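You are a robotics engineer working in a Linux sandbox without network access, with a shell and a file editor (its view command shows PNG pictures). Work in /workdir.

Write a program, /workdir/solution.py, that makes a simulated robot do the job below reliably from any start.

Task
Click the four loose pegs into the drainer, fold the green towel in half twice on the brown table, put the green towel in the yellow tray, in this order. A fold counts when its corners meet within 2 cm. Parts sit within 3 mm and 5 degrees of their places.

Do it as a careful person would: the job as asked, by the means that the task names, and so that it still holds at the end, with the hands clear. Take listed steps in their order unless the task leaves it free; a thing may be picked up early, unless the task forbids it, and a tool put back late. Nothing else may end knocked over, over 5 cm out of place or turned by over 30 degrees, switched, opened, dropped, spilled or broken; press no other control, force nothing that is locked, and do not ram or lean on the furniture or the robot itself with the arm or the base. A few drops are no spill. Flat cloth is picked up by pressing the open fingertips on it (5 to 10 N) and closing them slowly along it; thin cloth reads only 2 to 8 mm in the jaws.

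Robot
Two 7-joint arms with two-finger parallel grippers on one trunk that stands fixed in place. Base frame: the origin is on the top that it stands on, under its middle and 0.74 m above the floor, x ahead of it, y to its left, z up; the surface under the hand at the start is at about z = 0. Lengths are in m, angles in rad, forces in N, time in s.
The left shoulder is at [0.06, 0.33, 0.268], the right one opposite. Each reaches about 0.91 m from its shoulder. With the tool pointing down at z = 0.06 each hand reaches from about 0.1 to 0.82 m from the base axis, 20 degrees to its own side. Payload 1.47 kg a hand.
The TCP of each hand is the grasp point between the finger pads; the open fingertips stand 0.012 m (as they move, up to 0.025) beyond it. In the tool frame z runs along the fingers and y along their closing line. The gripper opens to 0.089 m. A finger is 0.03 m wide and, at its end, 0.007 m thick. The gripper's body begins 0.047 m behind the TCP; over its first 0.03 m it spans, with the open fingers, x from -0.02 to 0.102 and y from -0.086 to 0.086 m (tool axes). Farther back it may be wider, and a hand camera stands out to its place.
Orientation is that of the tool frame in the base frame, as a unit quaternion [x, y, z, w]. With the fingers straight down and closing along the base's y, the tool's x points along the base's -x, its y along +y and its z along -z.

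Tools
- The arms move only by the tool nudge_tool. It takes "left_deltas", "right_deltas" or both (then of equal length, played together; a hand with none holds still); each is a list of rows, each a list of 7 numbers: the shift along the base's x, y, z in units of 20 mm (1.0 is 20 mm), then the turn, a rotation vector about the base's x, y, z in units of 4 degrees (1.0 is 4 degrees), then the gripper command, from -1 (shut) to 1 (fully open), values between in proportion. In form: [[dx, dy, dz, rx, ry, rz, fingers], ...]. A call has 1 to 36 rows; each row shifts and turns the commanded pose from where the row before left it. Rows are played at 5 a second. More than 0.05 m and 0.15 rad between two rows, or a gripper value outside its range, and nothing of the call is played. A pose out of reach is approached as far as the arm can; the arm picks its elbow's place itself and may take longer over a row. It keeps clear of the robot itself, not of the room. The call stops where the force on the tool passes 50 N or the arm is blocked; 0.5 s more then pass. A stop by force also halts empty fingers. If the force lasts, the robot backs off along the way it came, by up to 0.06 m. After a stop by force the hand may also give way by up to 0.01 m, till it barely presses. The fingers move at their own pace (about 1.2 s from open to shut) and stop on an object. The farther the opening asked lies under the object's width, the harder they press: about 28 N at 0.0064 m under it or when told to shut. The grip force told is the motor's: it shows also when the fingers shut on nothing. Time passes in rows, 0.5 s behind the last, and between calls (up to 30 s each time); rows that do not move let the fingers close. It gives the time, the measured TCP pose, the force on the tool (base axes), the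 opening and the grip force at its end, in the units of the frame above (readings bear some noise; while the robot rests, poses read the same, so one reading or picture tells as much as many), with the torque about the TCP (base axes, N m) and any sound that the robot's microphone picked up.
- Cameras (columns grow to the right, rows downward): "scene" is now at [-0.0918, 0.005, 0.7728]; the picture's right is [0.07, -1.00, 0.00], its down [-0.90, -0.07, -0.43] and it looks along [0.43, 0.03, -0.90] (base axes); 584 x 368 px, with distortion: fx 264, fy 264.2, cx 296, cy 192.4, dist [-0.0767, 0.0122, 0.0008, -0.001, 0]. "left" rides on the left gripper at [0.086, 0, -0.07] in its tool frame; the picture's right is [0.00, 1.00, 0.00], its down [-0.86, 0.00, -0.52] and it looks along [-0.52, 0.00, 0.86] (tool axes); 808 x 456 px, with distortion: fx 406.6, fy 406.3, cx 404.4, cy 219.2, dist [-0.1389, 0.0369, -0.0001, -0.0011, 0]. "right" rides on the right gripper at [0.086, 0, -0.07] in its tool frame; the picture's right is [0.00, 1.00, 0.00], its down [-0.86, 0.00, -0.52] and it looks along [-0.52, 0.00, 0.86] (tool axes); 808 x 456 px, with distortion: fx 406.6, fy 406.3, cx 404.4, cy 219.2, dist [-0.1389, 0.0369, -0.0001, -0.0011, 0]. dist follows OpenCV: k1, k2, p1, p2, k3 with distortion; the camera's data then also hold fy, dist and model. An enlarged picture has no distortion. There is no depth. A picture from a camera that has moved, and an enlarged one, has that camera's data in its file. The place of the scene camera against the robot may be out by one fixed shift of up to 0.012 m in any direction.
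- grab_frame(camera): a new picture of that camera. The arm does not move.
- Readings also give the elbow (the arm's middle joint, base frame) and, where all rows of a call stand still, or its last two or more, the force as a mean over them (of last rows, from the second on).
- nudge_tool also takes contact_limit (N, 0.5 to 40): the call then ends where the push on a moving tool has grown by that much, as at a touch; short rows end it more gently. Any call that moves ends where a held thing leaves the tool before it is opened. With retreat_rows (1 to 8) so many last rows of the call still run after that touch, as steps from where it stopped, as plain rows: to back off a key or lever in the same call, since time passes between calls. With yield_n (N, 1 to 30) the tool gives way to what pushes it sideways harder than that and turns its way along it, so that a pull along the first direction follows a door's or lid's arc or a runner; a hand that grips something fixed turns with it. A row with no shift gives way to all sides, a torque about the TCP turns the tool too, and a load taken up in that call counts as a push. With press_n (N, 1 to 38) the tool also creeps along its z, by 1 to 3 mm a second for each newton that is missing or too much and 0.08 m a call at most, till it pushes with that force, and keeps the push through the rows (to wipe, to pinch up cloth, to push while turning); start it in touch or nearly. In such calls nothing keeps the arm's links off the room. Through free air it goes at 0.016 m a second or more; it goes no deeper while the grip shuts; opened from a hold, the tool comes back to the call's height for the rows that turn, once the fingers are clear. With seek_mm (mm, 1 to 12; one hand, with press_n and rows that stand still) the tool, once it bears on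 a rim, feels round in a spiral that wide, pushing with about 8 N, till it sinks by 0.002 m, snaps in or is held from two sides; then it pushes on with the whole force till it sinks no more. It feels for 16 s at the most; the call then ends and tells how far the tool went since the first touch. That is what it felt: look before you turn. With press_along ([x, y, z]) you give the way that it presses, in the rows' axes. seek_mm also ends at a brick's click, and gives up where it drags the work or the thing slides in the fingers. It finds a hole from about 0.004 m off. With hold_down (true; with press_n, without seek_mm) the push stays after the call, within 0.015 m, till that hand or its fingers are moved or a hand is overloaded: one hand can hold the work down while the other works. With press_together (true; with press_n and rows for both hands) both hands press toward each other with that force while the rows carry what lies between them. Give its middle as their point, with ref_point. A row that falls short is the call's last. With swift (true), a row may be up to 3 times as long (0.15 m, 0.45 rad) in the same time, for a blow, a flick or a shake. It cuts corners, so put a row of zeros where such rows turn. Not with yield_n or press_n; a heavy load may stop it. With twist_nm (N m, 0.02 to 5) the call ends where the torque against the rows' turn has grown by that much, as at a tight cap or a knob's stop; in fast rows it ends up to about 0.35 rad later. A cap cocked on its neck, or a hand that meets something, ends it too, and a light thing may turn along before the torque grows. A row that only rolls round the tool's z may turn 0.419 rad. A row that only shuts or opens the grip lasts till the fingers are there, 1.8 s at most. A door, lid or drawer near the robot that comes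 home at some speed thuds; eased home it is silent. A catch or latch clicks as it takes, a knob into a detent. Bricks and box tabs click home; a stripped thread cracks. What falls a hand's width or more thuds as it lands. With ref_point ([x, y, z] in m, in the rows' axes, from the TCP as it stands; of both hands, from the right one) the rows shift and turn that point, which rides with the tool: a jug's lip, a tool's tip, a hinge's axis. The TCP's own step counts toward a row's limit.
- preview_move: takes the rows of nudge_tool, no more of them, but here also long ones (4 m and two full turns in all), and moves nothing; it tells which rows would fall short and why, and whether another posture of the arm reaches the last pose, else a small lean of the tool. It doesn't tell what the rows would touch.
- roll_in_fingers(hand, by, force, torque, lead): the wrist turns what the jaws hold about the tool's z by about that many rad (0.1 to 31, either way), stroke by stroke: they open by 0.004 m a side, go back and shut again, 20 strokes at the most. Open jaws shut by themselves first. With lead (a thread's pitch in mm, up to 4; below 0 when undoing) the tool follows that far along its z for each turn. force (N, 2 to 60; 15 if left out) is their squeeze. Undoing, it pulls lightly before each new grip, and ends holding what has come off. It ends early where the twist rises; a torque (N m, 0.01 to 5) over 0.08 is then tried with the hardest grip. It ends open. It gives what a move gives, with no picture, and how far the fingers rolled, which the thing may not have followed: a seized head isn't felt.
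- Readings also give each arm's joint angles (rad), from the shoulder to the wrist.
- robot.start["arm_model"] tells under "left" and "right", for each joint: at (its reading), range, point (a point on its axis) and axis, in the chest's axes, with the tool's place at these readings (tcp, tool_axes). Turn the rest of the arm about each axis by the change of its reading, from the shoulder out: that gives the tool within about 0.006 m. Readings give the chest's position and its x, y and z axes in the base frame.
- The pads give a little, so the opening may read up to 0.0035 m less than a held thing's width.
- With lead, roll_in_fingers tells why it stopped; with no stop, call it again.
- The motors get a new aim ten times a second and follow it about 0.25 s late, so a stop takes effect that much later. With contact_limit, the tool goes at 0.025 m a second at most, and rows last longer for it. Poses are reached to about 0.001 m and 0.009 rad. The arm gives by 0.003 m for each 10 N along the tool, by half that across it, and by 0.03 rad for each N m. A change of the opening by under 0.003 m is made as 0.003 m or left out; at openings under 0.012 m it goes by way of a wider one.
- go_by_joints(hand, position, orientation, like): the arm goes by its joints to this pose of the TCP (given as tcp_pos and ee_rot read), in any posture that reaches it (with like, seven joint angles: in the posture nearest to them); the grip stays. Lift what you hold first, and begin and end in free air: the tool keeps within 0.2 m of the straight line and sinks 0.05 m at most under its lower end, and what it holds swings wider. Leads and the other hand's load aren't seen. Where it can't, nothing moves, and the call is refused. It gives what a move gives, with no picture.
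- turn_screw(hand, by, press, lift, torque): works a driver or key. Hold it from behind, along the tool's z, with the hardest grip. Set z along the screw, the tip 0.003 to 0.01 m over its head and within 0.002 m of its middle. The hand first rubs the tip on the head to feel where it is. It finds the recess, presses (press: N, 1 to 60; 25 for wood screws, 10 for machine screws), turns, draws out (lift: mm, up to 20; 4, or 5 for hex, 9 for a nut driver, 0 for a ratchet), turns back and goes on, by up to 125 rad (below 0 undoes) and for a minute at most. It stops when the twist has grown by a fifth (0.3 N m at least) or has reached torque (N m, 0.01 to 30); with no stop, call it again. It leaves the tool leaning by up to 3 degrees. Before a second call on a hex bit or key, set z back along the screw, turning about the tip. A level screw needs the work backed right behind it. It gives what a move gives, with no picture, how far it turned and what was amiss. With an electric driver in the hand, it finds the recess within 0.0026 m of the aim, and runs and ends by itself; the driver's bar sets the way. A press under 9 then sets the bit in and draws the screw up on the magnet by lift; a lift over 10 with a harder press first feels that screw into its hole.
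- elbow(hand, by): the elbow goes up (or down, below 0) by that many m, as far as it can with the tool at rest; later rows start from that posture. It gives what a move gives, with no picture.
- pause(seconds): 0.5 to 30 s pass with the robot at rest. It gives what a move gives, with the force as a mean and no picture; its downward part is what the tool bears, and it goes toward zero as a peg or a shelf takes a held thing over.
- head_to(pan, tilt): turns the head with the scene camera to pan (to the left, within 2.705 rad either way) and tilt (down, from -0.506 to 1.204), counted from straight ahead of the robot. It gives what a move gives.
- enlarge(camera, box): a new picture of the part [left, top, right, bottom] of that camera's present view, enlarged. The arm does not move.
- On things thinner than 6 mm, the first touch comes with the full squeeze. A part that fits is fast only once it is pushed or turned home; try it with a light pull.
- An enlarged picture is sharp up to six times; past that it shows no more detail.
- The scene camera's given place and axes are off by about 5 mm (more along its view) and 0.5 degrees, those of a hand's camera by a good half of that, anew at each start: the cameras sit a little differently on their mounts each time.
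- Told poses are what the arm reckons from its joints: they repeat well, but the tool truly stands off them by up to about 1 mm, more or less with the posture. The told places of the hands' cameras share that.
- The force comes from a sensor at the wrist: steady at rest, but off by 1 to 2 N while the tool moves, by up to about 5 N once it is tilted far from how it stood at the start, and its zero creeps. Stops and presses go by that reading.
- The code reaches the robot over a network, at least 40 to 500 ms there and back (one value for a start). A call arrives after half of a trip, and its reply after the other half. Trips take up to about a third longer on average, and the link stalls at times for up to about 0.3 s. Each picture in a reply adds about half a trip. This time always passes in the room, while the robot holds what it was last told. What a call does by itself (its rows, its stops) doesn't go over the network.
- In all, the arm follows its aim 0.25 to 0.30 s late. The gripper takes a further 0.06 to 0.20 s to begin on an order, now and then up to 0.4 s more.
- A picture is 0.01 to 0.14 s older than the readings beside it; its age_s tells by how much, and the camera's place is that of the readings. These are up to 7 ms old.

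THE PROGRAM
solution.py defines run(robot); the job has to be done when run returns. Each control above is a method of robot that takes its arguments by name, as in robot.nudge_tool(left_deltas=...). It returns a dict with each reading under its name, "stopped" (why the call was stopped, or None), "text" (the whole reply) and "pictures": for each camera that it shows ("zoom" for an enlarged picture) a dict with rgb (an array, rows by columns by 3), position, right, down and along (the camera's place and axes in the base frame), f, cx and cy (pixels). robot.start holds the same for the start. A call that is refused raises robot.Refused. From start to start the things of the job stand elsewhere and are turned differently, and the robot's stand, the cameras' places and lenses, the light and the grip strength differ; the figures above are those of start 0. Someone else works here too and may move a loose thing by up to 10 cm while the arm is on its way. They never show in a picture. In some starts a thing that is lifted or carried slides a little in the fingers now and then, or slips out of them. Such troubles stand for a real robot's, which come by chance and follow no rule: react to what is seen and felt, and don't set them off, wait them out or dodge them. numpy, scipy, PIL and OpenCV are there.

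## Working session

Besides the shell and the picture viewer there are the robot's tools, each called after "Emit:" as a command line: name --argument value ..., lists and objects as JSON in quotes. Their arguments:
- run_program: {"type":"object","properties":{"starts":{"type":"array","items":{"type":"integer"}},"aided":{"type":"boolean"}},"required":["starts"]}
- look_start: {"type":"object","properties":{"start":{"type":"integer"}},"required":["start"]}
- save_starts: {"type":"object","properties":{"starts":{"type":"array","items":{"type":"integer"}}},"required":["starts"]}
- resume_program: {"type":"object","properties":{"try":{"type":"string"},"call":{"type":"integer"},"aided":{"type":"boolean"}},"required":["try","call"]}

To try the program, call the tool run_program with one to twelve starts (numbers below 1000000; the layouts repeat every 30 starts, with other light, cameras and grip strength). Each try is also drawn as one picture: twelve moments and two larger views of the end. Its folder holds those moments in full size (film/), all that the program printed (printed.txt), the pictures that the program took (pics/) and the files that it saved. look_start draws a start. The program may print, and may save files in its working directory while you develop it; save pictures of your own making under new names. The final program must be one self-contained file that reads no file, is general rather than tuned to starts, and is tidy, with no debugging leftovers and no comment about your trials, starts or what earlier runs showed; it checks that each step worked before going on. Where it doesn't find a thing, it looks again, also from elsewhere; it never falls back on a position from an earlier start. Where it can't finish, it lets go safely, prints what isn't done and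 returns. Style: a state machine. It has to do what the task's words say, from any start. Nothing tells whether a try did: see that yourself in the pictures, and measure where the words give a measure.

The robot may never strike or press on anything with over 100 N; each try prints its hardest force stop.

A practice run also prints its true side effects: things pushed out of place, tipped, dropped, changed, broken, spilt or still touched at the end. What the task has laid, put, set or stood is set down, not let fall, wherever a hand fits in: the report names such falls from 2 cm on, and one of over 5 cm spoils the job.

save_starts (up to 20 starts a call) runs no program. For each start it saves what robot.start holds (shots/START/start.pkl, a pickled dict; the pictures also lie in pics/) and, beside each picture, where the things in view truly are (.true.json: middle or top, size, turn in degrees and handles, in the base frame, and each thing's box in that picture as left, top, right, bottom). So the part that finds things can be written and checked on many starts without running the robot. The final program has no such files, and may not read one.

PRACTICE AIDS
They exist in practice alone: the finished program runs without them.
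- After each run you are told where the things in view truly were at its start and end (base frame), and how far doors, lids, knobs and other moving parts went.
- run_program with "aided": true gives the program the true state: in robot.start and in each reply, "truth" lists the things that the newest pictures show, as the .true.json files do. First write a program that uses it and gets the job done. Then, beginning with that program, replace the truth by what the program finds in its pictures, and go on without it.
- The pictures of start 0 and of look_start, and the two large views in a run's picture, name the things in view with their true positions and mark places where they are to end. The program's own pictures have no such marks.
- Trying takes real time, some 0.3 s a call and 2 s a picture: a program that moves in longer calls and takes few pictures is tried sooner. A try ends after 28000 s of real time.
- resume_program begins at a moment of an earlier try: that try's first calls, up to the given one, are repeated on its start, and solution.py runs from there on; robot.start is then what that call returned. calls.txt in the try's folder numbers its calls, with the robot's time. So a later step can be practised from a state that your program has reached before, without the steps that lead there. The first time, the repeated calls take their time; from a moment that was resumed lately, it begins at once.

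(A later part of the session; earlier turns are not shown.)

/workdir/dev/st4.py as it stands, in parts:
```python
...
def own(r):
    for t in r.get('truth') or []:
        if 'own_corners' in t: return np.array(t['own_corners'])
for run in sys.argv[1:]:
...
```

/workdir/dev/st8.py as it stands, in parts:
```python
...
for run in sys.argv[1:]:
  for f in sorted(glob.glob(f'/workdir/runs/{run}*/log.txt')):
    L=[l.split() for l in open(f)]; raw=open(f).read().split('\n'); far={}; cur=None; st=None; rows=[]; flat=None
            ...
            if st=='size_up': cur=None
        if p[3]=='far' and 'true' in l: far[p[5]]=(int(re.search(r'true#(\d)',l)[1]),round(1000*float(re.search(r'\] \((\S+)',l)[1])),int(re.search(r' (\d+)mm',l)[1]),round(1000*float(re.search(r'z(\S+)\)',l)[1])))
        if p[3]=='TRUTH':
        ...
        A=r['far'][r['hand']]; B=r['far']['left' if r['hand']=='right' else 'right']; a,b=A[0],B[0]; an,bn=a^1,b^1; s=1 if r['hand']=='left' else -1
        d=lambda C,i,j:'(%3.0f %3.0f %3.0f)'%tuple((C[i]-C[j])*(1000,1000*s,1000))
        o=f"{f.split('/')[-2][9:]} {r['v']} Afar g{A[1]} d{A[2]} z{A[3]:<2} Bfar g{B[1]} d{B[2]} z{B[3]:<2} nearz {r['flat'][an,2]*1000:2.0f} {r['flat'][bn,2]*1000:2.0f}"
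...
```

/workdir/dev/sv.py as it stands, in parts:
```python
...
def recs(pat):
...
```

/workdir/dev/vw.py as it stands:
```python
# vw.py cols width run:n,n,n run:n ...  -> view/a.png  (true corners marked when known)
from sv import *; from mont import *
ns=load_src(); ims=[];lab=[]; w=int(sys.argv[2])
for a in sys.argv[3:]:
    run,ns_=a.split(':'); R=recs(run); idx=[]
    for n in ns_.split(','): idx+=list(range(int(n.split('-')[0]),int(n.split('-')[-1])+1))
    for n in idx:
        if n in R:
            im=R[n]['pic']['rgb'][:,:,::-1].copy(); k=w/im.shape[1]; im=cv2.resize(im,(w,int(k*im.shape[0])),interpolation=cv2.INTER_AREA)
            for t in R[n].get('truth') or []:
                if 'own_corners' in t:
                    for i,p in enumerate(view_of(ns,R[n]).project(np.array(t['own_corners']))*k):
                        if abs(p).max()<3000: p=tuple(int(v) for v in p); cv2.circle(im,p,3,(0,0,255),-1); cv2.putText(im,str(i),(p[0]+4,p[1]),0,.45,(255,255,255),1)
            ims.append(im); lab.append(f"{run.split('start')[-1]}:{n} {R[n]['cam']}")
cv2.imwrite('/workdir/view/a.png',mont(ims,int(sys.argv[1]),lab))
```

Emit:
run_program --starts '[330,331,332,335,338,341,344,346,348,349,350,352]' --aided true

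```text
start 330: the program ran to its end; ended at 802 s after 486 calls; force stops 1, the hardest at 57 N; side effects: none; picture: runs/067_start330/film.png
truly, at the start (base frame, m): drainer peg middle [0.432, -0.254, 0.061], turned 55.0 degrees; drainer peg middle [0.391, -0.226, 0.061], turned 55.0 degrees; drainer peg middle [0.461, -0.213, 0.061], turned 55.0 degrees; drainer peg middle [0.42, -0.185, 0.061], turned 55.0 degrees; green towel middle [0.278, -0.026, 0.02], its own corners [[0.373, -0.005, 0.001], [0.283, 0.02, 0.001], [0.146, -0.044, 0.001], [0.229, -0.017, 0.025]], 19% lying open; brown table top [0.165, 0.03, 0.0], turned -90.0 degrees; yellow tray top [0.305, 0.338, 0.004], turned -108.0 degrees; peg block middle [0.426, -0.22, 0.01], turned 55.0 degrees; glassware drainer middle [0.225, -0.255, 0.064], turned 90.0 degrees; yellow tray middle [0.305, 0.338, 0.011], turned 72.0 degrees
truly, at the end (base frame, m): drainer peg middle [0.281, -0.284, 0.073], turned 56.0 degrees; drainer peg middle [0.281, -0.226, 0.073], turned 65.0 degrees; drainer peg middle [0.225, -0.226, 0.073], turned 73.0 degrees; drainer peg middle [0.225, -0.284, 0.073], turned 50.0 degrees; green towel middle [0.322, 0.333, 0.008], its own corners [[0.405, 0.248, 0.01], [0.406, 0.251, 0.008], [0.361, 0.24, 0.01], [0.368, 0.241, 0.005]], 30% lying open; brown table top [0.165, 0.03, 0.0], turned -90.0 degrees; yellow tray top [0.314, 0.336, 0.004], turned -107.0 degrees; peg block middle [0.426, -0.22, 0.01], turned 55.0 degrees; yellow tray middle [0.314, 0.336, 0.011], turned 73.0 degrees; glassware drainer middle [0.225, -0.255, 0.064], turned 90.0 degrees
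setback: stopped in row 3 (left hand): the force on the tool passed its limit at 57 N (the readings are from after the stop) (hand on the other arm); the commanded pose is now the measured one
done

start 331: the program ran to its end; ended at 486 s after 315 calls; force stops 0; side effects: none; picture: runs/067_start331/film.png
truly, at the start (base frame, m): drainer peg middle [0.461, -0.168, 0.061], turned 85.0 degrees; drainer peg middle [0.411, -0.164, 0.061], turned 85.0 degrees; drainer peg middle [0.465, -0.118, 0.061], turned 85.0 degrees; drainer peg middle [0.415, -0.114, 0.061], turned 85.0 degrees; green towel middle [0.237, 0.003, 0.02], its own corners [[0.327, 0.04, 0.001], [0.231, 0.059, 0.001], [0.118, -0.018, 0.001], [0.187, 0.055, 0.01]], 20% lying open; brown table top [0.165, 0.03, 0.0], turned -90.0 degrees; yellow tray top [0.319, 0.352, 0.004], turned -87.0 degrees; peg block middle [0.438, -0.141, 0.01], turned 85.0 degrees; glassware drainer middle [0.225, -0.255, 0.064], turned 90.0 degrees; yellow tray middle [0.319, 0.352, 0.011], turned 93.0 degrees
truly, at the end (base frame, m): drainer peg middle [0.28, -0.226, 0.073], turned 89.0 degrees; drainer peg middle [0.225, -0.226, 0.073], turned 93.0 degrees; drainer peg middle [0.281, -0.284, 0.073], turned 69.0 degrees; drainer peg middle [0.225, -0.284, 0.073], turned 60.0 degrees; green towel middle [0.318, 0.354, 0.007], its own corners [[0.222, 0.414, 0.01], [0.232, 0.414, 0.02], [0.223, 0.409, 0.005], [0.224, 0.411, 0.006]], 27% lying open; brown table top [0.165, 0.03, 0.0], turned -90.0 degrees; yellow tray top [0.327, 0.352, 0.004], turned -87.0 degrees; peg block middle [0.437, -0.142, 0.01], turned 85.0 degrees; glassware drainer middle [0.225, -0.255, 0.064], turned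 90.0 degrees; yellow tray middle [0.327, 0.352, 0.011], turned 93.0 degrees
done

start 332: the program ran to its end; ended at 613 s after 315 calls; force stops 0; side effects: none; picture: runs/067_start332/film.png
truly, at the start (base frame, m): drainer peg middle [0.431, -0.255, 0.061], turned 120.0 degrees; drainer peg middle [0.388, -0.28, 0.061], turned 120.0 degrees; drainer peg middle [0.405, -0.212, 0.061], turned 120.0 degrees; drainer peg middle [0.362, -0.237, 0.061], turned 120.0 degrees; green towel middle [0.22, -0.112, 0.022], its own corners [[0.316, -0.079, 0.001], [0.226, -0.064, 0.001], [0.108, -0.104, 0.001], [0.167, -0.091, 0.032]], 17% lying open; brown table top [0.165, -0.07, 0.0], turned -90.0 degrees; yellow tray top [0.329, 0.293, 0.004], turned -102.0 degrees; peg block middle [0.397, -0.246, 0.01], turned 120.0 degrees; glassware drainer middle [0.225, -0.355, 0.064], turned 90.0 degrees; yellow tray middle [0.329, 0.293, 0.011], turned 78.0 degrees
truly, at the end (base frame, m): drainer peg middle [0.281, -0.384, 0.073], turned 94.0 degrees; drainer peg middle [0.281, -0.326, 0.073], turned 110.0 degrees; drainer peg middle [0.225, -0.384, 0.073], turned 85.0 degrees; drainer peg middle [0.225, -0.326, 0.073], turned 106.0 degrees; green towel middle [0.341, 0.286, 0.008], its own corners [[0.415, 0.207, 0.005], [0.412, 0.203, 0.006], [0.42, 0.202, 0.008], [0.412, 0.21, 0.011]], 27% lying open; brown table top [0.165, -0.07, 0.0], turned -90.0 degrees; yellow tray top [0.336, 0.29, 0.004], turned -102.0 degrees; peg block middle [0.397, -0.246, 0.01], turned 120.0 degrees; glassware drainer middle [0.225, -0.355, 0.064], turned 90.0 degrees; yellow tray middle [0.336, 0.29, 0.011], turned 78.0 degrees
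done

start 335: the program ran to its end; ended at 629 s after 371 calls; force stops 0; side effects: none; picture: runs/067_start335/film.png
truly, at the start (base frame, m): drainer peg middle [0.024, 0.204, 0.061], turned -99.0 degrees; drainer peg middle [0.073, 0.196, 0.061], turned -99.0 degrees; drainer peg middle [0.015, 0.155, 0.061], turned -99.0 degrees; drainer peg middle [0.065, 0.147, 0.061], turned -99.0 degrees; green towel middle [0.206, 0.015, 0.023], its own corners [[0.101, 0.026, 0.001], [0.182, -0.026, 0.001], [0.337, 0.004, 0.001], [0.233, -0.034, 0.02]], 20% lying open; brown table top [0.285, 0.02, 0.0], turned 90.0 degrees; yellow tray top [0.292, -0.316, 0.004], turned 80.0 degrees; glassware drainer middle [0.225, 0.305, 0.064], turned -90.0 degrees
truly, at the end (base frame, m): drainer peg middle [0.225, 0.276, 0.073], turned -33.0 degrees; drainer peg middle [0.225, 0.334, 0.073], turned 12.0 degrees; drainer peg middle [0.169, 0.334, 0.073], turned 9.0 degrees; drainer peg middle [0.169, 0.276, 0.073], turned -40.0 degrees; green towel middle [0.296, -0.316, 0.008], its own corners [[0.192, -0.359, 0.012], [0.205, -0.349, 0.011], [0.197, -0.364, 0.005], [0.2, -0.366, 0.006]], 27% lying open; brown table top [0.285, 0.02, 0.0], turned 90.0 degrees; yellow tray top [0.301, -0.316, 0.004], turned 80.0 degrees; yellow tray middle [0.301, -0.316, 0.011], turned -100.0 degrees; glassware drainer middle [0.225, 0.305, 0.064], turned -90.0 degrees
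done

start 338: the program ran to its end; ended at 472 s after 279 calls; force stops 0; side effects: none; picture: runs/067_start338/film.png
truly, at the start (base frame, m): drainer peg middle [0.408, -0.569, 0.061], turned 83.0 degrees; drainer peg middle [0.358, -0.562, 0.061], turned 83.0 degrees; drainer peg middle [0.414, -0.519, 0.061], turned 83.0 degrees; drainer peg middle [0.365, -0.513, 0.061], turned 83.0 degrees; green towel middle [0.254, -0.255, 0.021], its own corners [[0.357, -0.202, 0.001], [0.262, -0.198, 0.001], [0.147, -0.242, 0.001], [0.205, -0.242, 0.038]], 19% lying open; brown table top [0.115, -0.27, 0.0], turned -90.0 degrees; yellow tray top [0.248, 0.058, 0.004], turned -93.0 degrees; glassware drainer middle [0.175, -0.555, 0.064], turned 90.0 degrees; yellow tray middle [0.248, 0.058, 0.011], turned 87.0 degrees; peg block middle [0.386, -0.541, 0.01], turned 83.0 degrees
truly, at the end (base frame, m): drainer peg middle [0.175, -0.526, 0.073], turned 57.0 degrees; drainer peg middle [0.231, -0.584, 0.073], turned 64.0 degrees; drainer peg middle [0.231, -0.526, 0.073], turned 60.0 degrees; drainer peg middle [0.175, -0.584, 0.073], turned 46.0 degrees; green towel middle [0.257, 0.048, 0.008], its own corners [[0.345, -0.019, 0.006], [0.343, -0.021, 0.01], [0.352, -0.016, 0.012], [0.336, 0.0, 0.029]], 27% lying open; brown table top [0.115, -0.27, 0.0], turned -90.0 degrees; yellow tray top [0.253, 0.051, 0.004], turned -93.0 degrees; peg block middle [0.386, -0.541, 0.01], turned 83.0 degrees; glassware drainer middle [0.175, -0.555, 0.064], turned 90.0 degrees; yellow tray middle [0.253, 0.051, 0.011], turned 87.0 degrees
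done

start 341: the program ran to its end; ended at 705 s after 421 calls; force stops 0; side effects: none; picture: runs/067_start341/film.png
truly, at the start (base frame, m): drainer peg middle [0.451, -0.383, 0.061], turned 69.0 degrees; drainer peg middle [0.405, -0.365, 0.061], turned 69.0 degrees; drainer peg middle [0.469, -0.336, 0.061], turned 69.0 degrees; drainer peg middle [0.423, -0.318, 0.061], turned 69.0 degrees; green towel middle [0.229, -0.167, 0.022], its own corners [[0.331, -0.164, 0.001], [0.246, -0.119, 0.001], [0.11, -0.165, 0.001], [0.204, -0.133, 0.036]], 19% lying open; brown table top [0.165, -0.17, 0.0], turned -90.0 degrees; yellow tray top [0.259, 0.089, 0.004], turned -106.0 degrees; glassware drainer middle [0.225, -0.455, 0.064], turned 90.0 degrees; peg block middle [0.437, -0.351, 0.01], turned 69.0 degrees; yellow tray middle [0.259, 0.089, 0.011], turned 74.0 degrees
truly, at the end (base frame, m): drainer peg middle [0.225, -0.484, 0.073], turned 33.0 degrees; drainer peg middle [0.225, -0.426, 0.073], turned 44.0 degrees; drainer peg middle [0.281, -0.484, 0.073], turned 36.0 degrees; drainer peg middle [0.281, -0.426, 0.073], turned 49.0 degrees; green towel middle [0.266, 0.077, 0.008], its own corners [[0.333, -0.01, 0.006], [0.33, -0.011, 0.007], [0.34, -0.01, 0.007], [0.336, 0.0, 0.01]], 27% lying open; brown table top [0.165, -0.17, 0.0], turned -90.0 degrees; yellow tray top [0.264, 0.081, 0.004], turned -105.0 degrees; peg block middle [0.437, -0.35, 0.01], turned 69.0 degrees; glassware drainer middle [0.225, -0.455, 0.064], turned 90.0 degrees; yellow tray middle [0.264, 0.081, 0.011], turned 75.0 degrees
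done

start 344: the program ran to its end; ended at 734 s after 370 calls; force stops 0; side effects: none; picture: runs/067_start344/film.png
truly, at the start (base frame, m): drainer peg middle [0.387, -0.091, 0.061], turned 64.0 degrees; drainer peg middle [0.342, -0.069, 0.061], turned 64.0 degrees; drainer peg middle [0.409, -0.046, 0.061], turned 64.0 degrees; drainer peg middle [0.364, -0.024, 0.061], turned 64.0 degrees; green towel middle [0.267, 0.146, 0.023], its own corners [[0.362, 0.146, 0.001], [0.285, 0.2, 0.001], [0.154, 0.177, 0.001], [0.224, 0.198, 0.013]], 20% lying open; brown table top [0.115, 0.18, 0.0], turned -90.0 degrees; peg block middle [0.376, -0.058, 0.01], turned 64.0 degrees; yellow tray middle [0.235, 0.528, 0.011], turned 99.0 degrees
truly, at the end (base frame, m): drainer peg middle [0.231, -0.133, 0.073], turned 77.0 degrees; drainer peg middle [0.175, -0.134, 0.073], turned 78.0 degrees; drainer peg middle [0.231, -0.076, 0.073], turned 80.0 degrees; drainer peg middle [0.175, -0.076, 0.073], turned 83.0 degrees; green towel middle [0.233, 0.538, 0.007], its own corners [[0.135, 0.591, 0.005], [0.135, 0.592, 0.013], [0.132, 0.587, 0.014], [0.144, 0.588, 0.013]], 27% lying open; brown table top [0.115, 0.18, 0.0], turned -90.0 degrees; yellow tray top [0.24, 0.534, 0.004], turned -81.0 degrees; yellow tray middle [0.24, 0.534, 0.011], turned 99.0 degrees; peg block middle [0.376, -0.058, 0.01], turned 64.0 degrees; glassware drainer middle [0.175, -0.105, 0.064], turned 90.0 degrees
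done

start 346: the program ran to its end; ended at 517 s after 301 calls; force stops 0; side effects: none; picture: runs/067_start346/film.png
truly, at the start (base frame, m): drainer peg middle [0.46, -0.504, 0.061], turned 83.0 degrees; drainer peg middle [0.411, -0.498, 0.061], turned 83.0 degrees; drainer peg middle [0.467, -0.454, 0.061], turned 83.0 degrees; drainer peg middle [0.417, -0.448, 0.061], turned 83.0 degrees; green towel middle [0.313, -0.308, 0.022], its own corners [[0.411, -0.287, 0.001], [0.339, -0.25, 0.001], [0.203, -0.32, 0.001], [0.254, -0.272, 0.019]], 20% lying open; brown table top [0.165, -0.27, 0.0], turned -90.0 degrees; yellow tray top [0.316, 0.042, 0.004], turned -112.0 degrees; yellow tray middle [0.316, 0.042, 0.011], turned 68.0 degrees; peg block middle [0.439, -0.476, 0.01], turned 83.0 degrees; glassware drainer middle [0.225, -0.555, 0.064], turned 90.0 degrees
truly, at the end (base frame, m): drainer peg middle [0.225, -0.584, 0.073], turned 48.0 degrees; drainer peg middle [0.281, -0.526, 0.073], turned 66.0 degrees; drainer peg middle [0.224, -0.526, 0.073], turned 51.0 degrees; drainer peg middle [0.28, -0.584, 0.073], turned 53.0 degrees; green towel middle [0.368, 0.246, 0.008], its own corners [[0.305, 0.157, 0.005], [0.304, 0.159, 0.005], [0.307, 0.151, 0.01], [0.308, 0.162, 0.015]], 27% lying open; brown table top [0.165, -0.27, 0.0], turned -90.0 degrees; yellow tray top [0.368, 0.252, 0.004], turned -180.0 degrees; yellow tray middle [0.368, 0.252, 0.011], turned 0.0 degrees; peg block middle [0.439, -0.475, 0.01], turned 83.0 degrees; glassware drainer middle [0.225, -0.555, 0.064], turned 90.0 degrees
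setback: stopped (left hand): the arm was blocked (forearm on something outside); the commanded pose is now the measured one
setback: stopped (left hand): the arm was blocked (forearm on something outside); the commanded pose is now the measured one
setback: stopped (left hand): the arm was blocked (forearm on something outside); the commanded pose is now the measured one
while clearing away: stopped (left hand): the arm was blocked (forearm on something outside); the commanded pose is now the measured one
done

start 348: the program ran to its end; ended at 506 s after 319 calls; force stops 0; side effects: none; picture: runs/067_start348/film.png
truly, at the start (base frame, m): drainer peg middle [0.422, -0.423, 0.061], turned 75.0 degrees; drainer peg middle [0.373, -0.411, 0.061], turned 75.0 degrees; drainer peg middle [0.434, -0.375, 0.061], turned 75.0 degrees; drainer peg middle [0.386, -0.362, 0.061], turned 75.0 degrees; green towel middle [0.267, -0.285, 0.022], its own corners [[0.369, -0.24, 0.001], [0.276, -0.226, 0.001], [0.153, -0.289, 0.001], [0.231, -0.258, 0.033]], 20% lying open; brown table top [0.165, -0.22, 0.0], turned -90.0 degrees; yellow tray top [0.227, 0.017, 0.004], turned -85.0 degrees; peg block middle [0.404, -0.393, 0.01], turned 75.0 degrees; yellow tray middle [0.227, 0.017, 0.011], turned 95.0 degrees
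truly, at the end (base frame, m): drainer peg middle [0.225, -0.534, 0.073], turned 39.0 degrees; drainer peg middle [0.281, -0.476, 0.073], turned 57.0 degrees; drainer peg middle [0.225, -0.476, 0.073], turned 38.0 degrees; drainer peg middle [0.282, -0.534, 0.073], turned 36.0 degrees; green towel middle [0.227, 0.009, 0.007], its own corners [[0.134, 0.066, 0.007], [0.137, 0.065, 0.005], [0.136, 0.071, 0.009], [0.136, 0.07, 0.008]], 27% lying open; brown table top [0.165, -0.22, 0.0], turned -90.0 degrees; yellow tray top [0.233, 0.007, 0.004], turned -85.0 degrees; peg block middle [0.404, -0.393, 0.01], turned 75.0 degrees; glassware drainer middle [0.225, -0.505, 0.064], turned 90.0 degrees; yellow tray middle [0.233, 0.007, 0.011], turned 95.0 degrees
done

start 349: the program ran to its end; ended at 913 s after 540 calls; force stops 0; side effects: none; picture: runs/067_start349/film.png
truly, at the start (base frame, m): drainer peg middle [0.442, -0.469, 0.061], turned 74.0 degrees; drainer peg middle [0.394, -0.456, 0.061], turned 74.0 degrees; drainer peg middle [0.455, -0.421, 0.061], turned 74.0 degrees; drainer peg middle [0.407, -0.407, 0.061], turned 74.0 degrees; green towel middle [0.248, -0.207, 0.022], its own corners [[0.343, -0.173, 0.001], [0.254, -0.157, 0.001], [0.129, -0.213, 0.001], [0.191, -0.189, 0.025]], 18% lying open; brown table top [0.165, -0.12, 0.0], turned -90.0 degrees; yellow tray top [0.226, 0.123, 0.004], turned -80.0 degrees; peg block middle [0.424, -0.438, 0.01], turned 74.0 degrees; glassware drainer middle [0.225, -0.405, 0.064], turned 90.0 degrees; yellow tray middle [0.226, 0.123, 0.011], turned 100.0 degrees
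truly, at the end (base frame, m): drainer peg middle [0.225, -0.434, 0.073], turned 80.0 degrees; drainer peg middle [0.225, -0.376, 0.073], turned 82.0 degrees; drainer peg middle [0.281, -0.434, 0.073], turned 51.0 degrees; drainer peg middle [0.281, -0.376, 0.073], turned 75.0 degrees; green towel middle [0.234, 0.118, 0.008], its own corners [[0.132, 0.174, 0.014], [0.142, 0.168, 0.02], [0.137, 0.165, 0.005], [0.138, 0.168, 0.011]], 27% lying open; brown table top [0.165, -0.12, 0.0], turned -90.0 degrees; yellow tray top [0.235, 0.116, 0.004], turned -80.0 degrees; peg block middle [0.425, -0.439, 0.01], turned 75.0 degrees; glassware drainer middle [0.225, -0.405, 0.064], turned 90.0 degrees; yellow tray middle [0.235, 0.116, 0.011], turned 100.0 degrees
done

start 350: the program ran to its end; ended at 476 s after 328 calls; force stops 0; side effects: none; picture: runs/067_start350/film.png
truly, at the start (base frame, m): drainer peg middle [0.034, 0.163, 0.061], turned -79.0 degrees; drainer peg middle [0.083, 0.172, 0.061], turned -79.0 degrees; drainer peg middle [0.043, 0.113, 0.061], turned -79.0 degrees; drainer peg middle [0.092, 0.123, 0.061], turned -79.0 degrees; green towel middle [0.223, 0.011, 0.02], its own corners [[0.119, -0.006, 0.001], [0.211, -0.045, 0.001], [0.344, -0.012, 0.001], [0.256, -0.032, 0.036]], 20% lying open; brown table top [0.285, -0.08, 0.0], turned 90.0 degrees; yellow tray top [0.301, -0.403, 0.004], turned 105.0 degrees; glassware drainer middle [0.225, 0.205, 0.064], turned -90.0 degrees; yellow tray middle [0.301, -0.403, 0.011], turned -75.0 degrees
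truly, at the end (base frame, m): drainer peg middle [0.169, 0.234, 0.073], turned -48.0 degrees; drainer peg middle [0.169, 0.176, 0.073], turned -51.0 degrees; drainer peg middle [0.225, 0.176, 0.073], turned -28.0 degrees; drainer peg middle [0.225, 0.234, 0.073], turned -27.0 degrees; green towel middle [0.316, -0.4, 0.007], its own corners [[0.384, -0.317, 0.005], [0.383, -0.315, 0.006], [0.384, -0.31, 0.008], [0.381, -0.311, 0.01]], 27% lying open; brown table top [0.285, -0.08, 0.0], turned 90.0 degrees; yellow tray top [0.31, -0.407, 0.004], turned 105.0 degrees; yellow tray middle [0.31, -0.407, 0.011], turned -75.0 degrees; glassware drainer middle [0.225, 0.205, 0.064], turned -90.0 degrees; peg block middle [0.063, 0.143, 0.01], turned -79.0 degrees
setback: the block is no longer where it was
setback: the block is no longer where it was
setback: the block is no longer where it was
done

start 352: the program ran to its end; ended at 777 s after 481 calls; force stops 0; side effects: none; picture: runs/067_start352/film.png
truly, at the start (base frame, m): drainer peg middle [0.021, 0.176, 0.061], turned -109.0 degrees; drainer peg middle [0.068, 0.16, 0.061], turned -109.0 degrees; drainer peg middle [0.004, 0.129, 0.061], turned -109.0 degrees; drainer peg middle [0.051, 0.113, 0.061], turned -109.0 degrees; green towel middle [0.251, -0.082, 0.021], its own corners [[0.157, -0.08, 0.001], [0.245, -0.133, 0.001], [0.377, -0.077, 0.001], [0.288, -0.132, 0.003]], 20% lying open; brown table top [0.285, -0.08, 0.0], turned 90.0 degrees; yellow tray top [0.291, -0.394, 0.004], turned 115.0 degrees; glassware drainer middle [0.225, 0.205, 0.064], turned -90.0 degrees; yellow tray middle [0.291, -0.394, 0.011], turned -65.0 degrees
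truly, at the end (base frame, m): drainer peg middle [0.225, 0.175, 0.073], turned -49.0 degrees; drainer peg middle [0.225, 0.233, 0.073], turned -50.0 degrees; drainer peg middle [0.169, 0.175, 0.073], turned -84.0 degrees; drainer peg middle [0.169, 0.234, 0.073], turned -58.0 degrees; green towel middle [0.304, -0.39, 0.008], its own corners [[0.363, -0.293, 0.007], [0.36, -0.29, 0.007], [0.351, -0.296, 0.014], [0.344, -0.301, 0.022]], 27% lying open; brown table top [0.285, -0.08, 0.0], turned 90.0 degrees; yellow tray top [0.302, -0.399, 0.004], turned 115.0 degrees; yellow tray middle [0.302, -0.399, 0.011], turned -65.0 degrees; glassware drainer middle [0.225, 0.205, 0.064], turned -90.0 degrees; peg block middle [0.036, 0.145, 0.01], turned -108.0 degrees
done
```

```bash
cd /workdir; python dev/st8.py 067; python dev/sq.py 067
```

```text
330 v74 Afar g0 d3 z1  Bfar g0 d3 z1  nearz  3 13 |F1 A(  0  10 -16) B(  4   5  -1) o15 ex0 |14 xy12 top-bot(  3   7   9) |47 xy47 top-bot(-24  40   3) o 26 [2.3, 6.3]
331 v46 Afar g0 d4 z11 Bfar g0 d5 z4  nearz  8  3 |F1 A(  7   1 -12) B(  4  -4   0) o12 ex-4 |17 xy10 top-bot( -4   9  14) |18 xy10 top-bot( -4   9  15) o 25 [2.7, 6.0]
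332 v46 Afar g2 d8 z4  Bfar g0 d4 z1  nearz  3  3 |F1 A(  9  -7  -5) B( 12  -9  -5) o14 ex-1 |14 xy14 top-bot(  4   1   6) |12 xy12 top-bot(  2   3   6) o 24 [2.9, 3.9]
335 v55 Afar g4 d4 z1  Bfar g0 d4 z5  nearz 10  8 |F1 A( 17  -3  -1) B(  3  -5   0) o12 ex-5 |26 xy25 top-bot( 22   3   7) |18 xy17 top-bot( 15   5   6) o 24 [2.9, 6.8]
338 v41 Afar g2 d2 z1  Bfar g0 d4 z1  nearz  7  3 |F1 A( 34 -13 -11) B(  4  -3  -8) o18 ex-4 |37 xy30 top-bot( 27   5  23) |31 xy24 top-bot( 19  10  23) o 20 [2.8, 4.4]
341 v64 Afar g3 d3 z1  Bfar g0 d4 z4  nearz  3  3 |F1 A(  9  -4  -7) B(  3  -6  -6) o14 ex-3 |18 xy17 top-bot( 12  -2   3) |14 xy13 top-bot( 10  -1   4) o 22 [2.8, 4.4]
344 v56 Afar g0 d2 z1  Bfar g0 d6 z1  nearz 10  3 |F1 A(  5   1  -8) B( -1  -7 -16) o18 ex-2 |10 xy 8 top-bot(  2   2   9) |13 xy12 top-bot(  4   9   8) o 22 [2.7, 10.7]
346 v43 Afar g1 d1 z1  Bfar g0 d1 z1  nearz  3 14 |F1 A(  2  -4  -4) B(  2  -3   0) o19 ex1 |14 xy13 top-bot(  5   2  11) |12 xy11 top-bot(  3   5  10) o 21 [2.9, 6.0]
348 v47 Afar g1 d3 z1  Bfar g1 d4 z1  nearz  3  8 |F1 A(  3   4  -3) B(  1   6  -3) o11 ex-1 | 9 xy 8 top-bot( -1  -8   4) | 7 xy 6 top-bot( -6   0   4) o 24 [2.7, 4.8]
349 v86 Afar g0 d2 z6  Bfar g0 d4 z1  nearz  3  4 |F1 A( 11  -3  -8) B(  5 -15 -12) o14 ex2 |18 xy16 top-bot( -6   3  17) |16 xy11 top-bot( -2   6  15) o 18 [2.9, 4.8]
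350 v62 Afar g0 d6 z1  Bfar g0 d4 z1  nearz  3 12 |F1 A(  4   1  -2) B(  4  -1  -1) o14 ex-2 | 9 xy 8 top-bot( -7  -0   5) | 9 xy 7 top-bot( -7   1   5) o 25 [2.9, 6.0]
352 v71 Afar g0 d1 z4  Bfar g0 d5 z3  nearz 10 12 |F1 A(  2   2  -9) B(  7  -3   1) o17 ex-4 |25 xy17 top-bot( -6  16  18) |26 xy21 top-bot( -1  21  16) o 24 [2.4, 12.5]
330 room SZ n w2.3 T NOTAIL SZ n w6.3 T !stopped_in_row_3_(left! PD room SZ h10 w4.0 h10 IRON h9 w2.0 O s261 SZ h0 w2.3 T n w5.9 O s339 E h4 w2.3 O s303 SZ x15/z1 f11 IRON f? x? f? h1 w2.3 h0 w0.0 none T h4 w7.3 O s390 E h7 w2.3 O s351 SZ x0/z1 f0 x0/z1 f0 w2.3/2.3 F1 draw_back o16 F2 o15 carry o26 check_towel towel_done tidy_up
331 room SZ n w7.5 T n w2.5 O s354 E h3 w2.5 O s330 SZ h0 w2.5 h0 w2.5 O s350 SZ x0/z11 f0 x0/z4 f0 w2.5/2.5 F1 draw_back o12 F2 o12 carry o25 check_towel towel_done tidy_up
332 room SZ n w3.1 T h1 w2.3 O s371 E h0 w2.3 O s361 SZ h1 w2.3 h0 w2.3 O s351 SZ x1/z4 f2 x0/z1 f0 w2.3/2.3 F1 draw_back o14 F2 o14 carry o24 check_towel towel_done tidy_up
335 room SZ n w7.6 T h0 w2.5 O s336 SZ n w3.6 h19 IRON h19 w2.5 O s325 SZ n w3.6 h0 w0.0 h0 w7.9 O s326 SZ h0 w2.5 h2 w2.5 O s349 SZ x0/z5 f0 x0/z1 f4 w2.9/2.5 F1 draw_back o15 F2 o12 carry o24 check_towel towel_done tidy_up
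338 room SZ n w4.8 T h1 w2.4 O s299 E h2 w2.4 O s349 SZ x1/z1 f2 x0/z1 f0 w2.4/2.8 F1 draw_back o18 F2 o18 carry o20 check_towel towel_done tidy_up
341 room SZ h0 w3.6 T n w2.4 O s337 E SZ h1 w2.8 T n w2.8 O s377 E h1 w2.4 O s340 SZ n w4.8 h0 w0.0 h1 w2.4 O s343 SZ h0 w2.4 h2 w3.2 O s348 SZ h1 w2.4 h1 w2.4 O s353 SZ x0/z1 f3 x0/z4 f0 w2.4/2.4 F1 draw_back o14 F2 o14 carry o22 check_towel towel_done tidy_up
344 room SZ n n w4.0 T n w2.7 O s309 E SZ n w3.2 T h0 w2.7 O s319 E SZ h0 w2.5 T h4 w2.5 O s404 E h0 w2.5 O s351 SZ x0/z1 f0 x0/z1 f0 w2.5/2.5 F1 draw_back o18 F2 o18 carry o22 check_towel towel_done tidy_up
346 room SZ h20 IRON n w7.6 T h8 IRON h5 w2.4 O s353 E h5 w2.4 O s349 SZ x0/z1 f1 x0/z1 f0 w2.4/2.4 F1 draw_back o19 F2 o19 carry o21 check_towel towel_done tidy_up !stopped_(left_hand):_the_arm! tidy_up !stopped_(left_hand):_the_arm! tidy_up !stopped_(left_hand):_the_arm!
348 room SZ n w7.1 T n w2.0 O s293 E h1 w2.4 O s301 SZ h0 w2.4 h1 w2.4 O s348 SZ x2/z1 f1 x2/z1 f1 w2.4/2.4 F1 draw_back o12 F2 o11 carry o24 check_towel towel_done tidy_up
349 room SZ n w2.4 T h0 w2.4 O s396 E h2 w2.4 O s351 SZ x32/z1 f31 IRON f31 x0/z4 f0 h2 w2.4 T n w5.3 O s310 E h1 w2.4 O s307 SZ n w6.4 T h3 w2.4 O s345 E h0 w2.4 O s306 SZ h1 w2.4 h1 w2.9 O s345 SZ x0/z1 f0 x14/z3 f10 IRON f? h1 w2.4 none T h1 w2.4 O s404 E h7 w2.4 O s349 SZ x0/z6 f0 x0/z1 f0 w2.4/2.4 F1 draw_back o14 F2 o14 carry o18 check_towel towel_done tidy_up
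350 !the_block_is_no_longer! !the_block_is_no_longer! !the_block_is_no_longer! room SZ n w2.3 T h6 w2.3 O s406 E h0 w2.3 O s350 SZ x0/z1 f0 x0/z1 f0 w2.3/2.3 F1 draw_back o14 F2 o14 carry o25 check_towel towel_done tidy_up
352 room SZ n w6.7 T n w4.0 O s299 E SZ n w0.0 n w0.0 n w2.9 T n w6.1 O s325 SZ n w4.0 T n w2.9 O s373 E h1 w2.4 O s325 SZ n w3.2 h3 w2.4 O s407 SZ h0 w2.4 T n w1.6 n w1.9 O s384 E h2 w2.4 O s352 SZ x0/z3 f0 x2/z4 f0 w2.4/2.4 F1 draw_back o18 F2 o17 carry o24 check_towel towel_done tidy_up
```

```bash
cd /workdir; awk '/state fold_once/{f=1} f{print} /state carry/{f=0}' runs/067_start338/log.txt | cut -c1-190 | grep -v elbow | head -24; cd dev; python vw.py 3 640 067_start338:42-50
```

```text
c205 t329 v41 state fold_once 537
c209 t340 v42 state draw_back 571
c216 t350 v43 end left [0.3378,0.1437]
c216 t350 v43 overhang 0.0185
c216 t350 v43   TRUTH [[0.285,-0.22,0.002],[0.281,-0.217,0.01],[0.292,0.145,0.038],[0.326,0.132,0.027]] open 0.49 top 0.038 tcp ([0.3031,0.12,0.1743] [0.4015,-0.2079,0.0368])
c218 t354 v43 state fold_twice 601
c223 t361 v44   TRUTH [[0.289,-0.221,0.001],[0.286,-0.219,0.01],[0.292,0.145,0.037],[0.326,0.131,0.027]] open 0.49 top 0.037 tcp ([0.4496,0.0655,0.4001] [0.3604,-0.4848,0.2597])
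c223 t361 v44 box ([0.3539,-0.0748] 1.571 [0.2985,0.1425]) width 0.138
c226 t364 v45 end left [0.3381,0.1437]
c226 t364 v45 overhang 0.0185
c231 t379 v46 end held 0.0028
c232 t379 v47   TRUTH [[0.289,-0.221,0.001],[0.286,-0.219,0.01],[0.292,0.141,0.047],[0.327,0.125,0.03]] open 0.49 top 0.049 tcp ([0.3379,0.1424,0.0466] [0.3604,-0.4848,0.2597])
c236 t386 v48 end right [0.3366,-0.0203]
c236 t386 v48 excess -0.0045
c236 t386 v48   TRUTH [[0.287,-0.024,0.002],[0.284,-0.021,0.01],[0.292,0.307,0.126],[0.327,0.295,0.107]] open 0.44 top 0.126 tcp ([0.3375,0.3081,0.1271] [0.3137,-0.0048,0.1753])
c241 t398 v50   TRUTH [[0.288,-0.026,0.002],[0.285,-0.023,0.011],[0.293,-0.018,0.042],[0.327,-0.002,0.025]] open 0.24 top 0.043 tcp ([0.3372,-0.0106,0.0471] [0.3599,-0.4848,0.2597])
c244 t402 v51   TRUTH [[0.288,-0.026,0.002],[0.285,-0.025,0.003],[0.293,-0.042,0.004],[0.315,-0.021,0.025]] open 0.25 top 0.037 tcp ([0.3367,-0.0503,0.0768] [0.3599,-0.4848,0.2596])
c244 t402 v51 state carry 704
```

View /workdir/view/a.png

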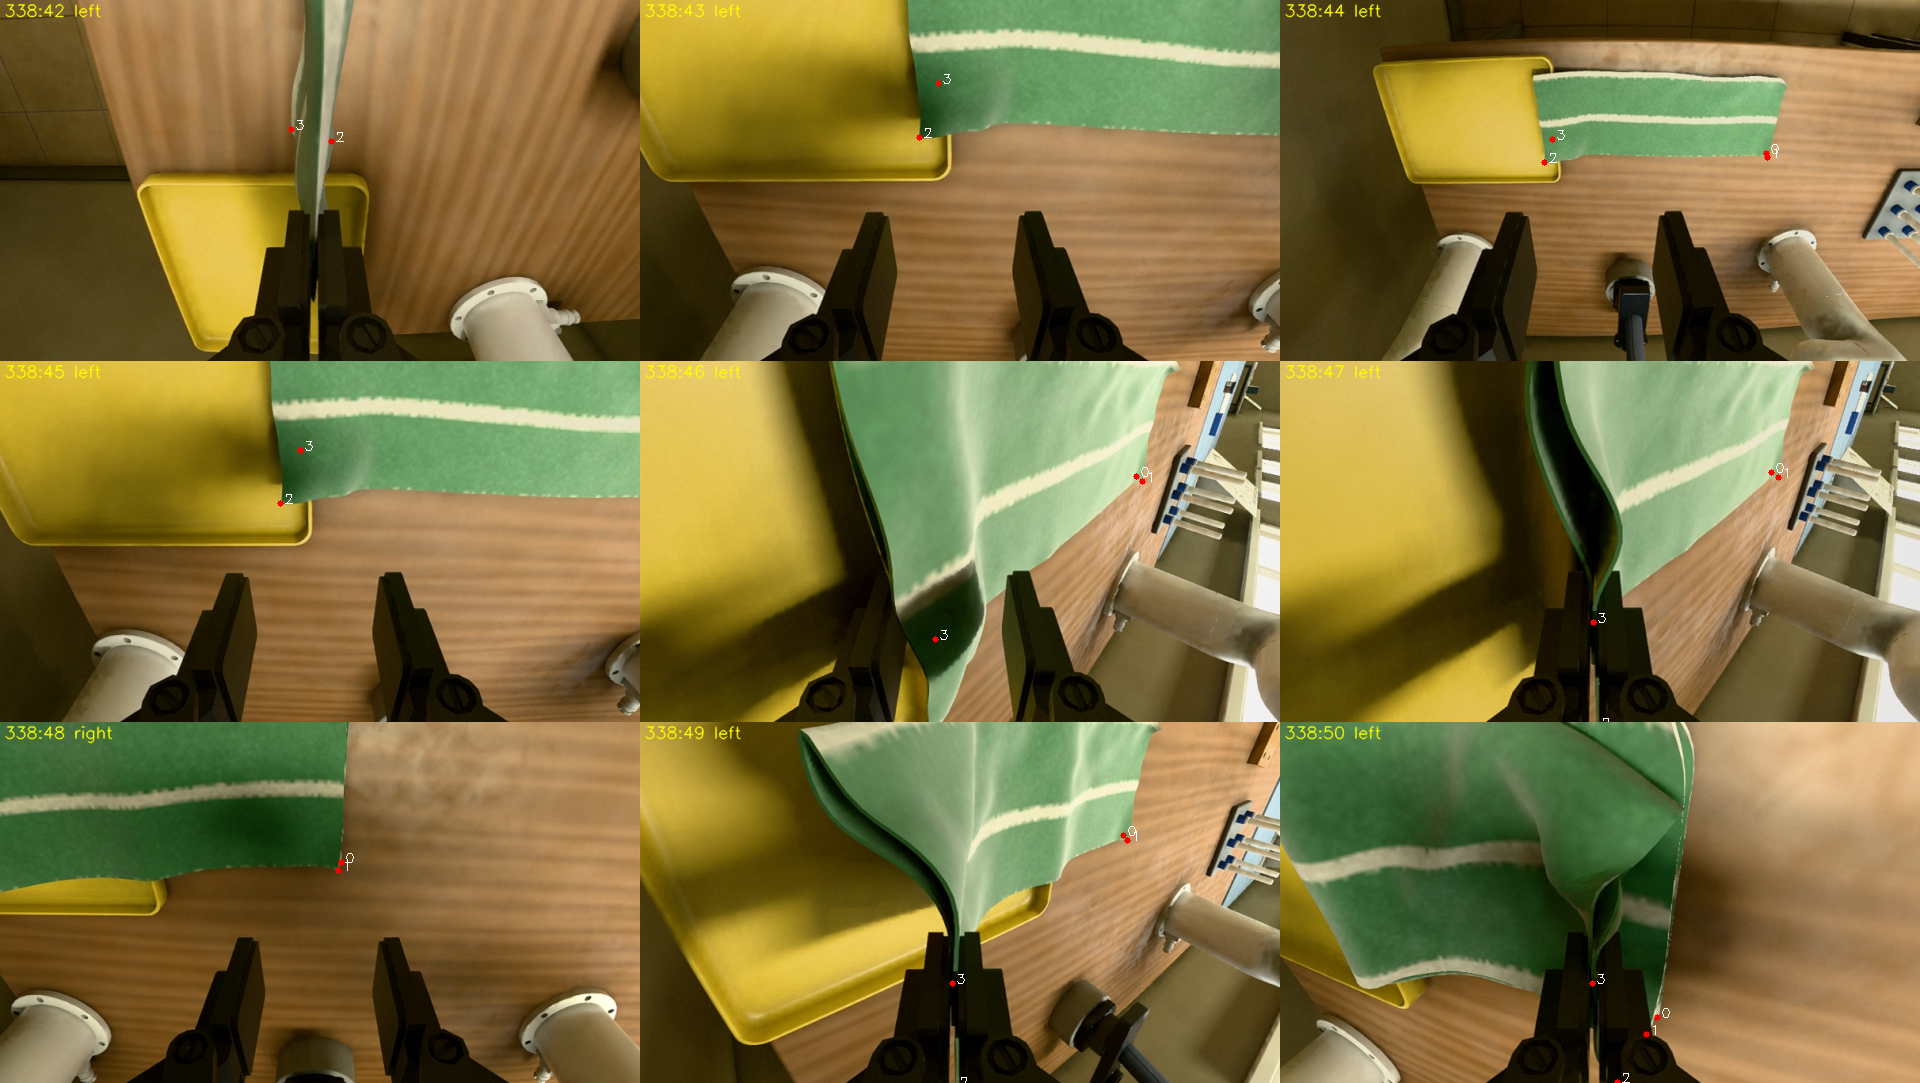

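```bash
cd /workdir/dev; cat > hang.py <<'EOF'
# hanging corners in fold 1, relative to the hand above them (mm): x (far +), outward, down
from sv import *; import re,glob,sys
for run in sys.argv[1:]:
  for f in sorted(glob.glob(f'/workdir/runs/{run}*/log.txt')):
    name=f.split('/')[-2]; L=[l.split() for l in open(f)]; R=None; far={}
    for i,p in enumerate(L):
        if len(p)>5 and p[3]=='far' and 'true#' in ' '.join(p): far[p[5]]=int(re.search(r'true#(\d)',' '.join(p))[1])
        if len(p)>4 and p[3:5]==['state','fold_once']:
            R=R or recs(name); r=R[int(p[2][1:])+1]; C=[np.array(t['own_corners']) for t in r['truth'] if 'own_corners' in t]
            h=[q[4] for q in L[i:] if len(q)>4 and q[3]=='end']; T=[np.array(eval(q[4])) for q in L[i:] if len(q)>4 and q[3]=='TRUTH']
            if not C or not h or len(far)<2: continue
            C=C[0]; o=name[4:].replace('start','')
            for hand in (h[0],'left' if h[0]=='right' else 'right'):
                s=1 if hand=='left' else -1; a=far[hand]
                for k in(a,a^1): o+=' (%3.0f %3.0f %3.0f)'%tuple((C[k]-r['tcp'][hand])*(1000,1000*s,-1000))
                o+=' ->(%3.0f %3.0f %3.0f) |'%tuple((T[0][a]-T[0][a^1])*(1000,1000*s,1000))
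            print(o)
EOF
PYTHONPATH=.:$PYTHONPATH python hang.py 066 067
```

```text
Traceback (most recent call last):
  File "/workdir/dev/hang.py", line 9, in <module>
    R=R or recs(name); r=R[int(p[2][1:])+1]; C=[np.array(t['own_corners']) for t in r['truth'] if 'own_corners' in t]
                                                ^^
NameError: name 'np' is not defined. Did you mean: 'p'?
```

```bash
cd /workdir/dev; sed -i 's/import re,glob,sys/import re,glob,sys,numpy as np/' hang.py; PYTHONPATH=.:$PYTHONPATH python hang.py 066 067
```

```text
300 ( -6  14 146) ( -7  12 148) ->(  5   2  -1) | (  3  10 146) (  0  13 144) ->(  5  -1   0) |
303 ( 21  23 144) ( -8  16 146) ->( 41  -1 -11) | (-10   0 144) ( -4  14 145) ->( 10 -11   5) |
304 (  2  10 147) (-23  17 145) ->(  8   2  -4) | ( -6  15 143) ( -7  15 146) ->( 10   2   0) |
306 (  1  18 147) (-20  14 138) ->(  1   8  -9) | (  4  14 147) (  3   9 143) ->( -1  -0  -2) |
307 ( 22  -6 129) (-10  18 146) ->( 57 -39 -15) | ( 12  20 145) ( -3  13 147) ->( 16   9   0) |
307 (  6  15 144) (  6   3 137) ->( -1   1  -3) | (  8  20 146) (-23  12 143) ->(  5   2 -10) |
309 (  0  13 144) ( -7  12 146) ->(  6 -10   9) | (  4  21 145) (-19  17 143) ->(  5  -3  -2) |
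310 ( -1  18 146) ( -3  13 144) ->(  3   2  -7) | ( -9   6 141) (-11  15 142) ->( 12  -7  -1) |
312 ( -9  14 140) (-22  12 142) ->(  5  10 -15) | ( -7  14 146) (-22   8 143) ->(  6   2  -6) |
313 ( 22   4 140) ( -7  17 147) ->(  9  -1  -4) | ( 13  19 146) ( -4  14 146) ->(  3   8  -6) |
315 ( 16   3 135) (-18  15 146) ->( 14  -1 -10) | (  8  18 145) (  3  10 145) ->(  6   8  -1) |
317 (  3  15 146) ( -6  12 147) ->(  8   1  -4) | (-10  14 143) (-13  17 147) ->(  6  -1  -1) |
330 ( 23  15 142) (-18   9 139) ->(  0  10 -16) | ( -5  10 145) (-11  18 145) ->(  4  -5  -1) |
331 (  3  11 147) (-20  18 146) ->(  7   1 -12) | ( -4  19 147) (-11  15 146) ->(  4   4   0) |
332 (  8   7 146) (-13  16 146) ->(  9  -7  -5) | ( -6  20 143) (-10  12 146) ->( 12   9  -5) |
335 (-12  11 136) (-14  16 146) ->( 17  -3  -1) | ( -7  14 146) (-18  10 143) ->(  3   5   0) |
338 ( 17   8 144) (-11  17 145) ->( 34 -13 -11) | (  4  22 145) (-30  16 143) ->(  4   3  -8) |
341 (  4  11 142) (-21  17 144) ->(  9  -4  -7) | (  3  17 147) (-12  11 145) ->(  3   6  -6) |
344 ( -2  17 146) (-23  14 144) ->(  5   1  -8) | (  3  17 148) (-16  10 142) ->( -1   7 -16) |
346 (  7  13 146) (-13  20 144) ->(  2  -4  -4) | ( -2  14 148) ( -8  13 142) ->(  2   3   0) |
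348 (  5  17 144) ( -8  12 147) ->(  3   4  -3) | (-10   9 146) (-15  18 146) ->(  1  -6  -3) |
349 ( 13  12 140) (-20  19 143) ->( 11  -3  -8) | ( 19  22 144) (  5   5 144) ->(  5  15 -12) |
350 ( -1  17 148) (-14  17 145) ->(  4   1  -2) | (  3  15 147) (  0  12 146) ->(  4   1  -1) |
352 ( 13  10 144) ( -9  12 145) ->(  2   2  -9) | ( -5  15 146) ( -6  11 147) ->(  7   3   1) |
```

```bash
cd /workdir; awk '/state fold_twice/{f=1} f{print} /state tidy_up/{f=0}' runs/067_start330/log.txt | cut -c1-190 | grep -v elbow | tail -18;  awk '/state fold_twice/{f=1} f{print} /state tidy_up/{f=0}' runs/067_start352/log.txt | cut -c1-190 | grep -v elbow | tail -19; cd dev; python vw.py 3 640 067_start330:84-92
```

```text
c443 t723 v83 end right [0.3471,0.1517]
c443 t723 v83 excess 0.0001337
c443 t723 v83   TRUTH [[0.297,0.152,0.006],[0.301,0.156,0.004],[0.331,0.49,0.11],[0.332,0.471,0.111]] open 0.46 top 0.114 tcp ([0.3765,0.4956,0.1315] [0.3404,0.1719,0.174])
c448 t735 v85   TRUTH [[0.297,0.152,0.006],[0.301,0.156,0.004],[0.306,0.177,0.029],[0.309,0.163,0.013]] open 0.25 top 0.037 tcp ([0.3499,0.1592,0.0461] [0.3601,-0.3096,0.2603])
c451 t738 v86   TRUTH [[0.297,0.152,0.003],[0.301,0.155,0.001],[0.304,0.162,0.01],[0.303,0.162,0.004]] open 0.25 top 0.036 tcp ([0.3432,0.12,0.0763] [0.36,-0.3096,0.2602])
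c451 t738 v86 state carry 1765
c454 t742 v87   TRUTH [[0.297,0.152,0.003],[0.301,0.155,0.001],[0.304,0.162,0.01],[0.303,0.162,0.004]] open 0.25 top 0.036 tcp ([0.4702,0.2404,0.4003] [0.3603,-0.3096,0.2602])
c454 t742 v87 box ([0.3657,0.1965] 1.554 [0.1113,0.1411]) width 0.138
c457 t745 v88 end left [0.3704,0.3271]
c457 t745 v88 overhang 0.026
c462 t759 v89 end held 0.0063
c463 t759 v90   TRUTH [[0.297,0.152,0.002],[0.301,0.155,0.001],[0.298,0.167,0.007],[0.301,0.163,0.004]] open 0.24 top 0.047 tcp ([0.37,0.319,0.0463] [0.3602,-0.3097,0.2602])
c466 t764 v91   TRUTH [[0.313,0.317,0.009],[0.316,0.317,0.007],[0.292,0.356,0.009],[0.295,0.35,0.005]] open 0.28 top 0.036 tcp ([0.3684,0.5044,0.0359] [0.3602,-0.3097,0.2602])
c468 t768 v91 state check_towel 1857
c472 t773 v92 packet ([0.3669,0.4173] 1.579 [0.2037,0.1589]) 0.02982 -0.01518
c472 t773 v92   TRUTH [[0.313,0.317,0.009],[0.316,0.316,0.007],[0.292,0.356,0.01],[0.295,0.35,0.005]] open 0.3 top 0.02 tcp ([0.4447,0.4554,0.3303] [0.3602,-0.3097,0.2602])
c472 t773 v92 state towel_done 1863
c472 t773 v92 state tidy_up 1863
c434 t700 v78   TRUTH [[0.302,-0.164,0.006],[0.295,-0.168,0.004],[0.319,-0.51,0.107],[0.323,-0.513,0.099]] open 0.46 top 0.118 tcp ([0.3325,-0.1969,0.1766] [0.3655,-0.5079,0.1278])
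c437 t702 v79 end left [0.3451,-0.1792]
c437 t702 v79 excess -0.003631
c437 t702 v79   TRUTH [[0.302,-0.175,0.006],[0.295,-0.18,0.005],[0.32,-0.516,0.106],[0.325,-0.52,0.099]] open 0.46 top 0.117 tcp ([0.3327,-0.196,0.1748] [0.3657,-0.513,0.1275])
c443 t714 v81   TRUTH [[0.303,-0.175,0.005],[0.296,-0.18,0.004],[0.298,-0.189,0.025],[0.305,-0.215,0.039]] open 0.25 top 0.039 tcp ([0.3604,0.2851,0.2597] [0.3458,-0.1884,0.0457])
c446 t718 v82   TRUTH [[0.303,-0.175,0.004],[0.296,-0.18,0.002],[0.296,-0.181,0.009],[0.297,-0.191,0.022]] open 0.25 top 0.033 tcp ([0.3604,0.2851,0.2596] [0.3413,-0.149,0.0756])
c446 t718 v82 state carry 1755
c449 t721 v83   TRUTH [[0.303,-0.175,0.004],[0.296,-0.18,0.002],[0.296,-0.181,0.009],[0.297,-0.191,0.022]] open 0.25 top 0.033 tcp ([0.3605,0.285,0.2596] [0.4702,-0.2655,0.3997])
c449 t721 v83 box ([0.3631,-0.2248] 1.625 [0.1076,0.149]) width 0.1454
c452 t724 v84 end right [0.3763,-0.3488]
c452 t724 v84 overhang 0.0235
c457 t733 v85 end held 0.0125
c458 t733 v86   TRUTH [[0.303,-0.175,0.004],[0.296,-0.18,0.002],[0.296,-0.181,0.009],[0.297,-0.191,0.022]] open 0.24 top 0.047 tcp ([0.3601,0.2852,0.2596] [0.3761,-0.3432,0.0463])
c461 t738 v87   TRUTH [[0.295,-0.354,0.007],[0.291,-0.356,0.008],[0.293,-0.366,0.015],[0.294,-0.375,0.023]] open 0.26 top 0.038 tcp ([0.3601,0.2852,0.2596] [0.3641,-0.5307,0.0371])
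c463 t743 v87 state check_towel 1813
c468 t751 v88 packet ([0.359,-0.4463] 1.571 [0.191,0.143]) 0.02594 -0.02325
c468 t751 v88   TRUTH [[0.295,-0.354,0.007],[0.291,-0.355,0.008],[0.293,-0.365,0.015],[0.294,-0.375,0.023]] open 0.27 top 0.023 tcp ([0.3601,0.2852,0.2596] [0.4383,-0.4855,0.3296])
c468 t751 v88 state towel_done 1819
c468 t751 v88 state tidy_up 1819
```

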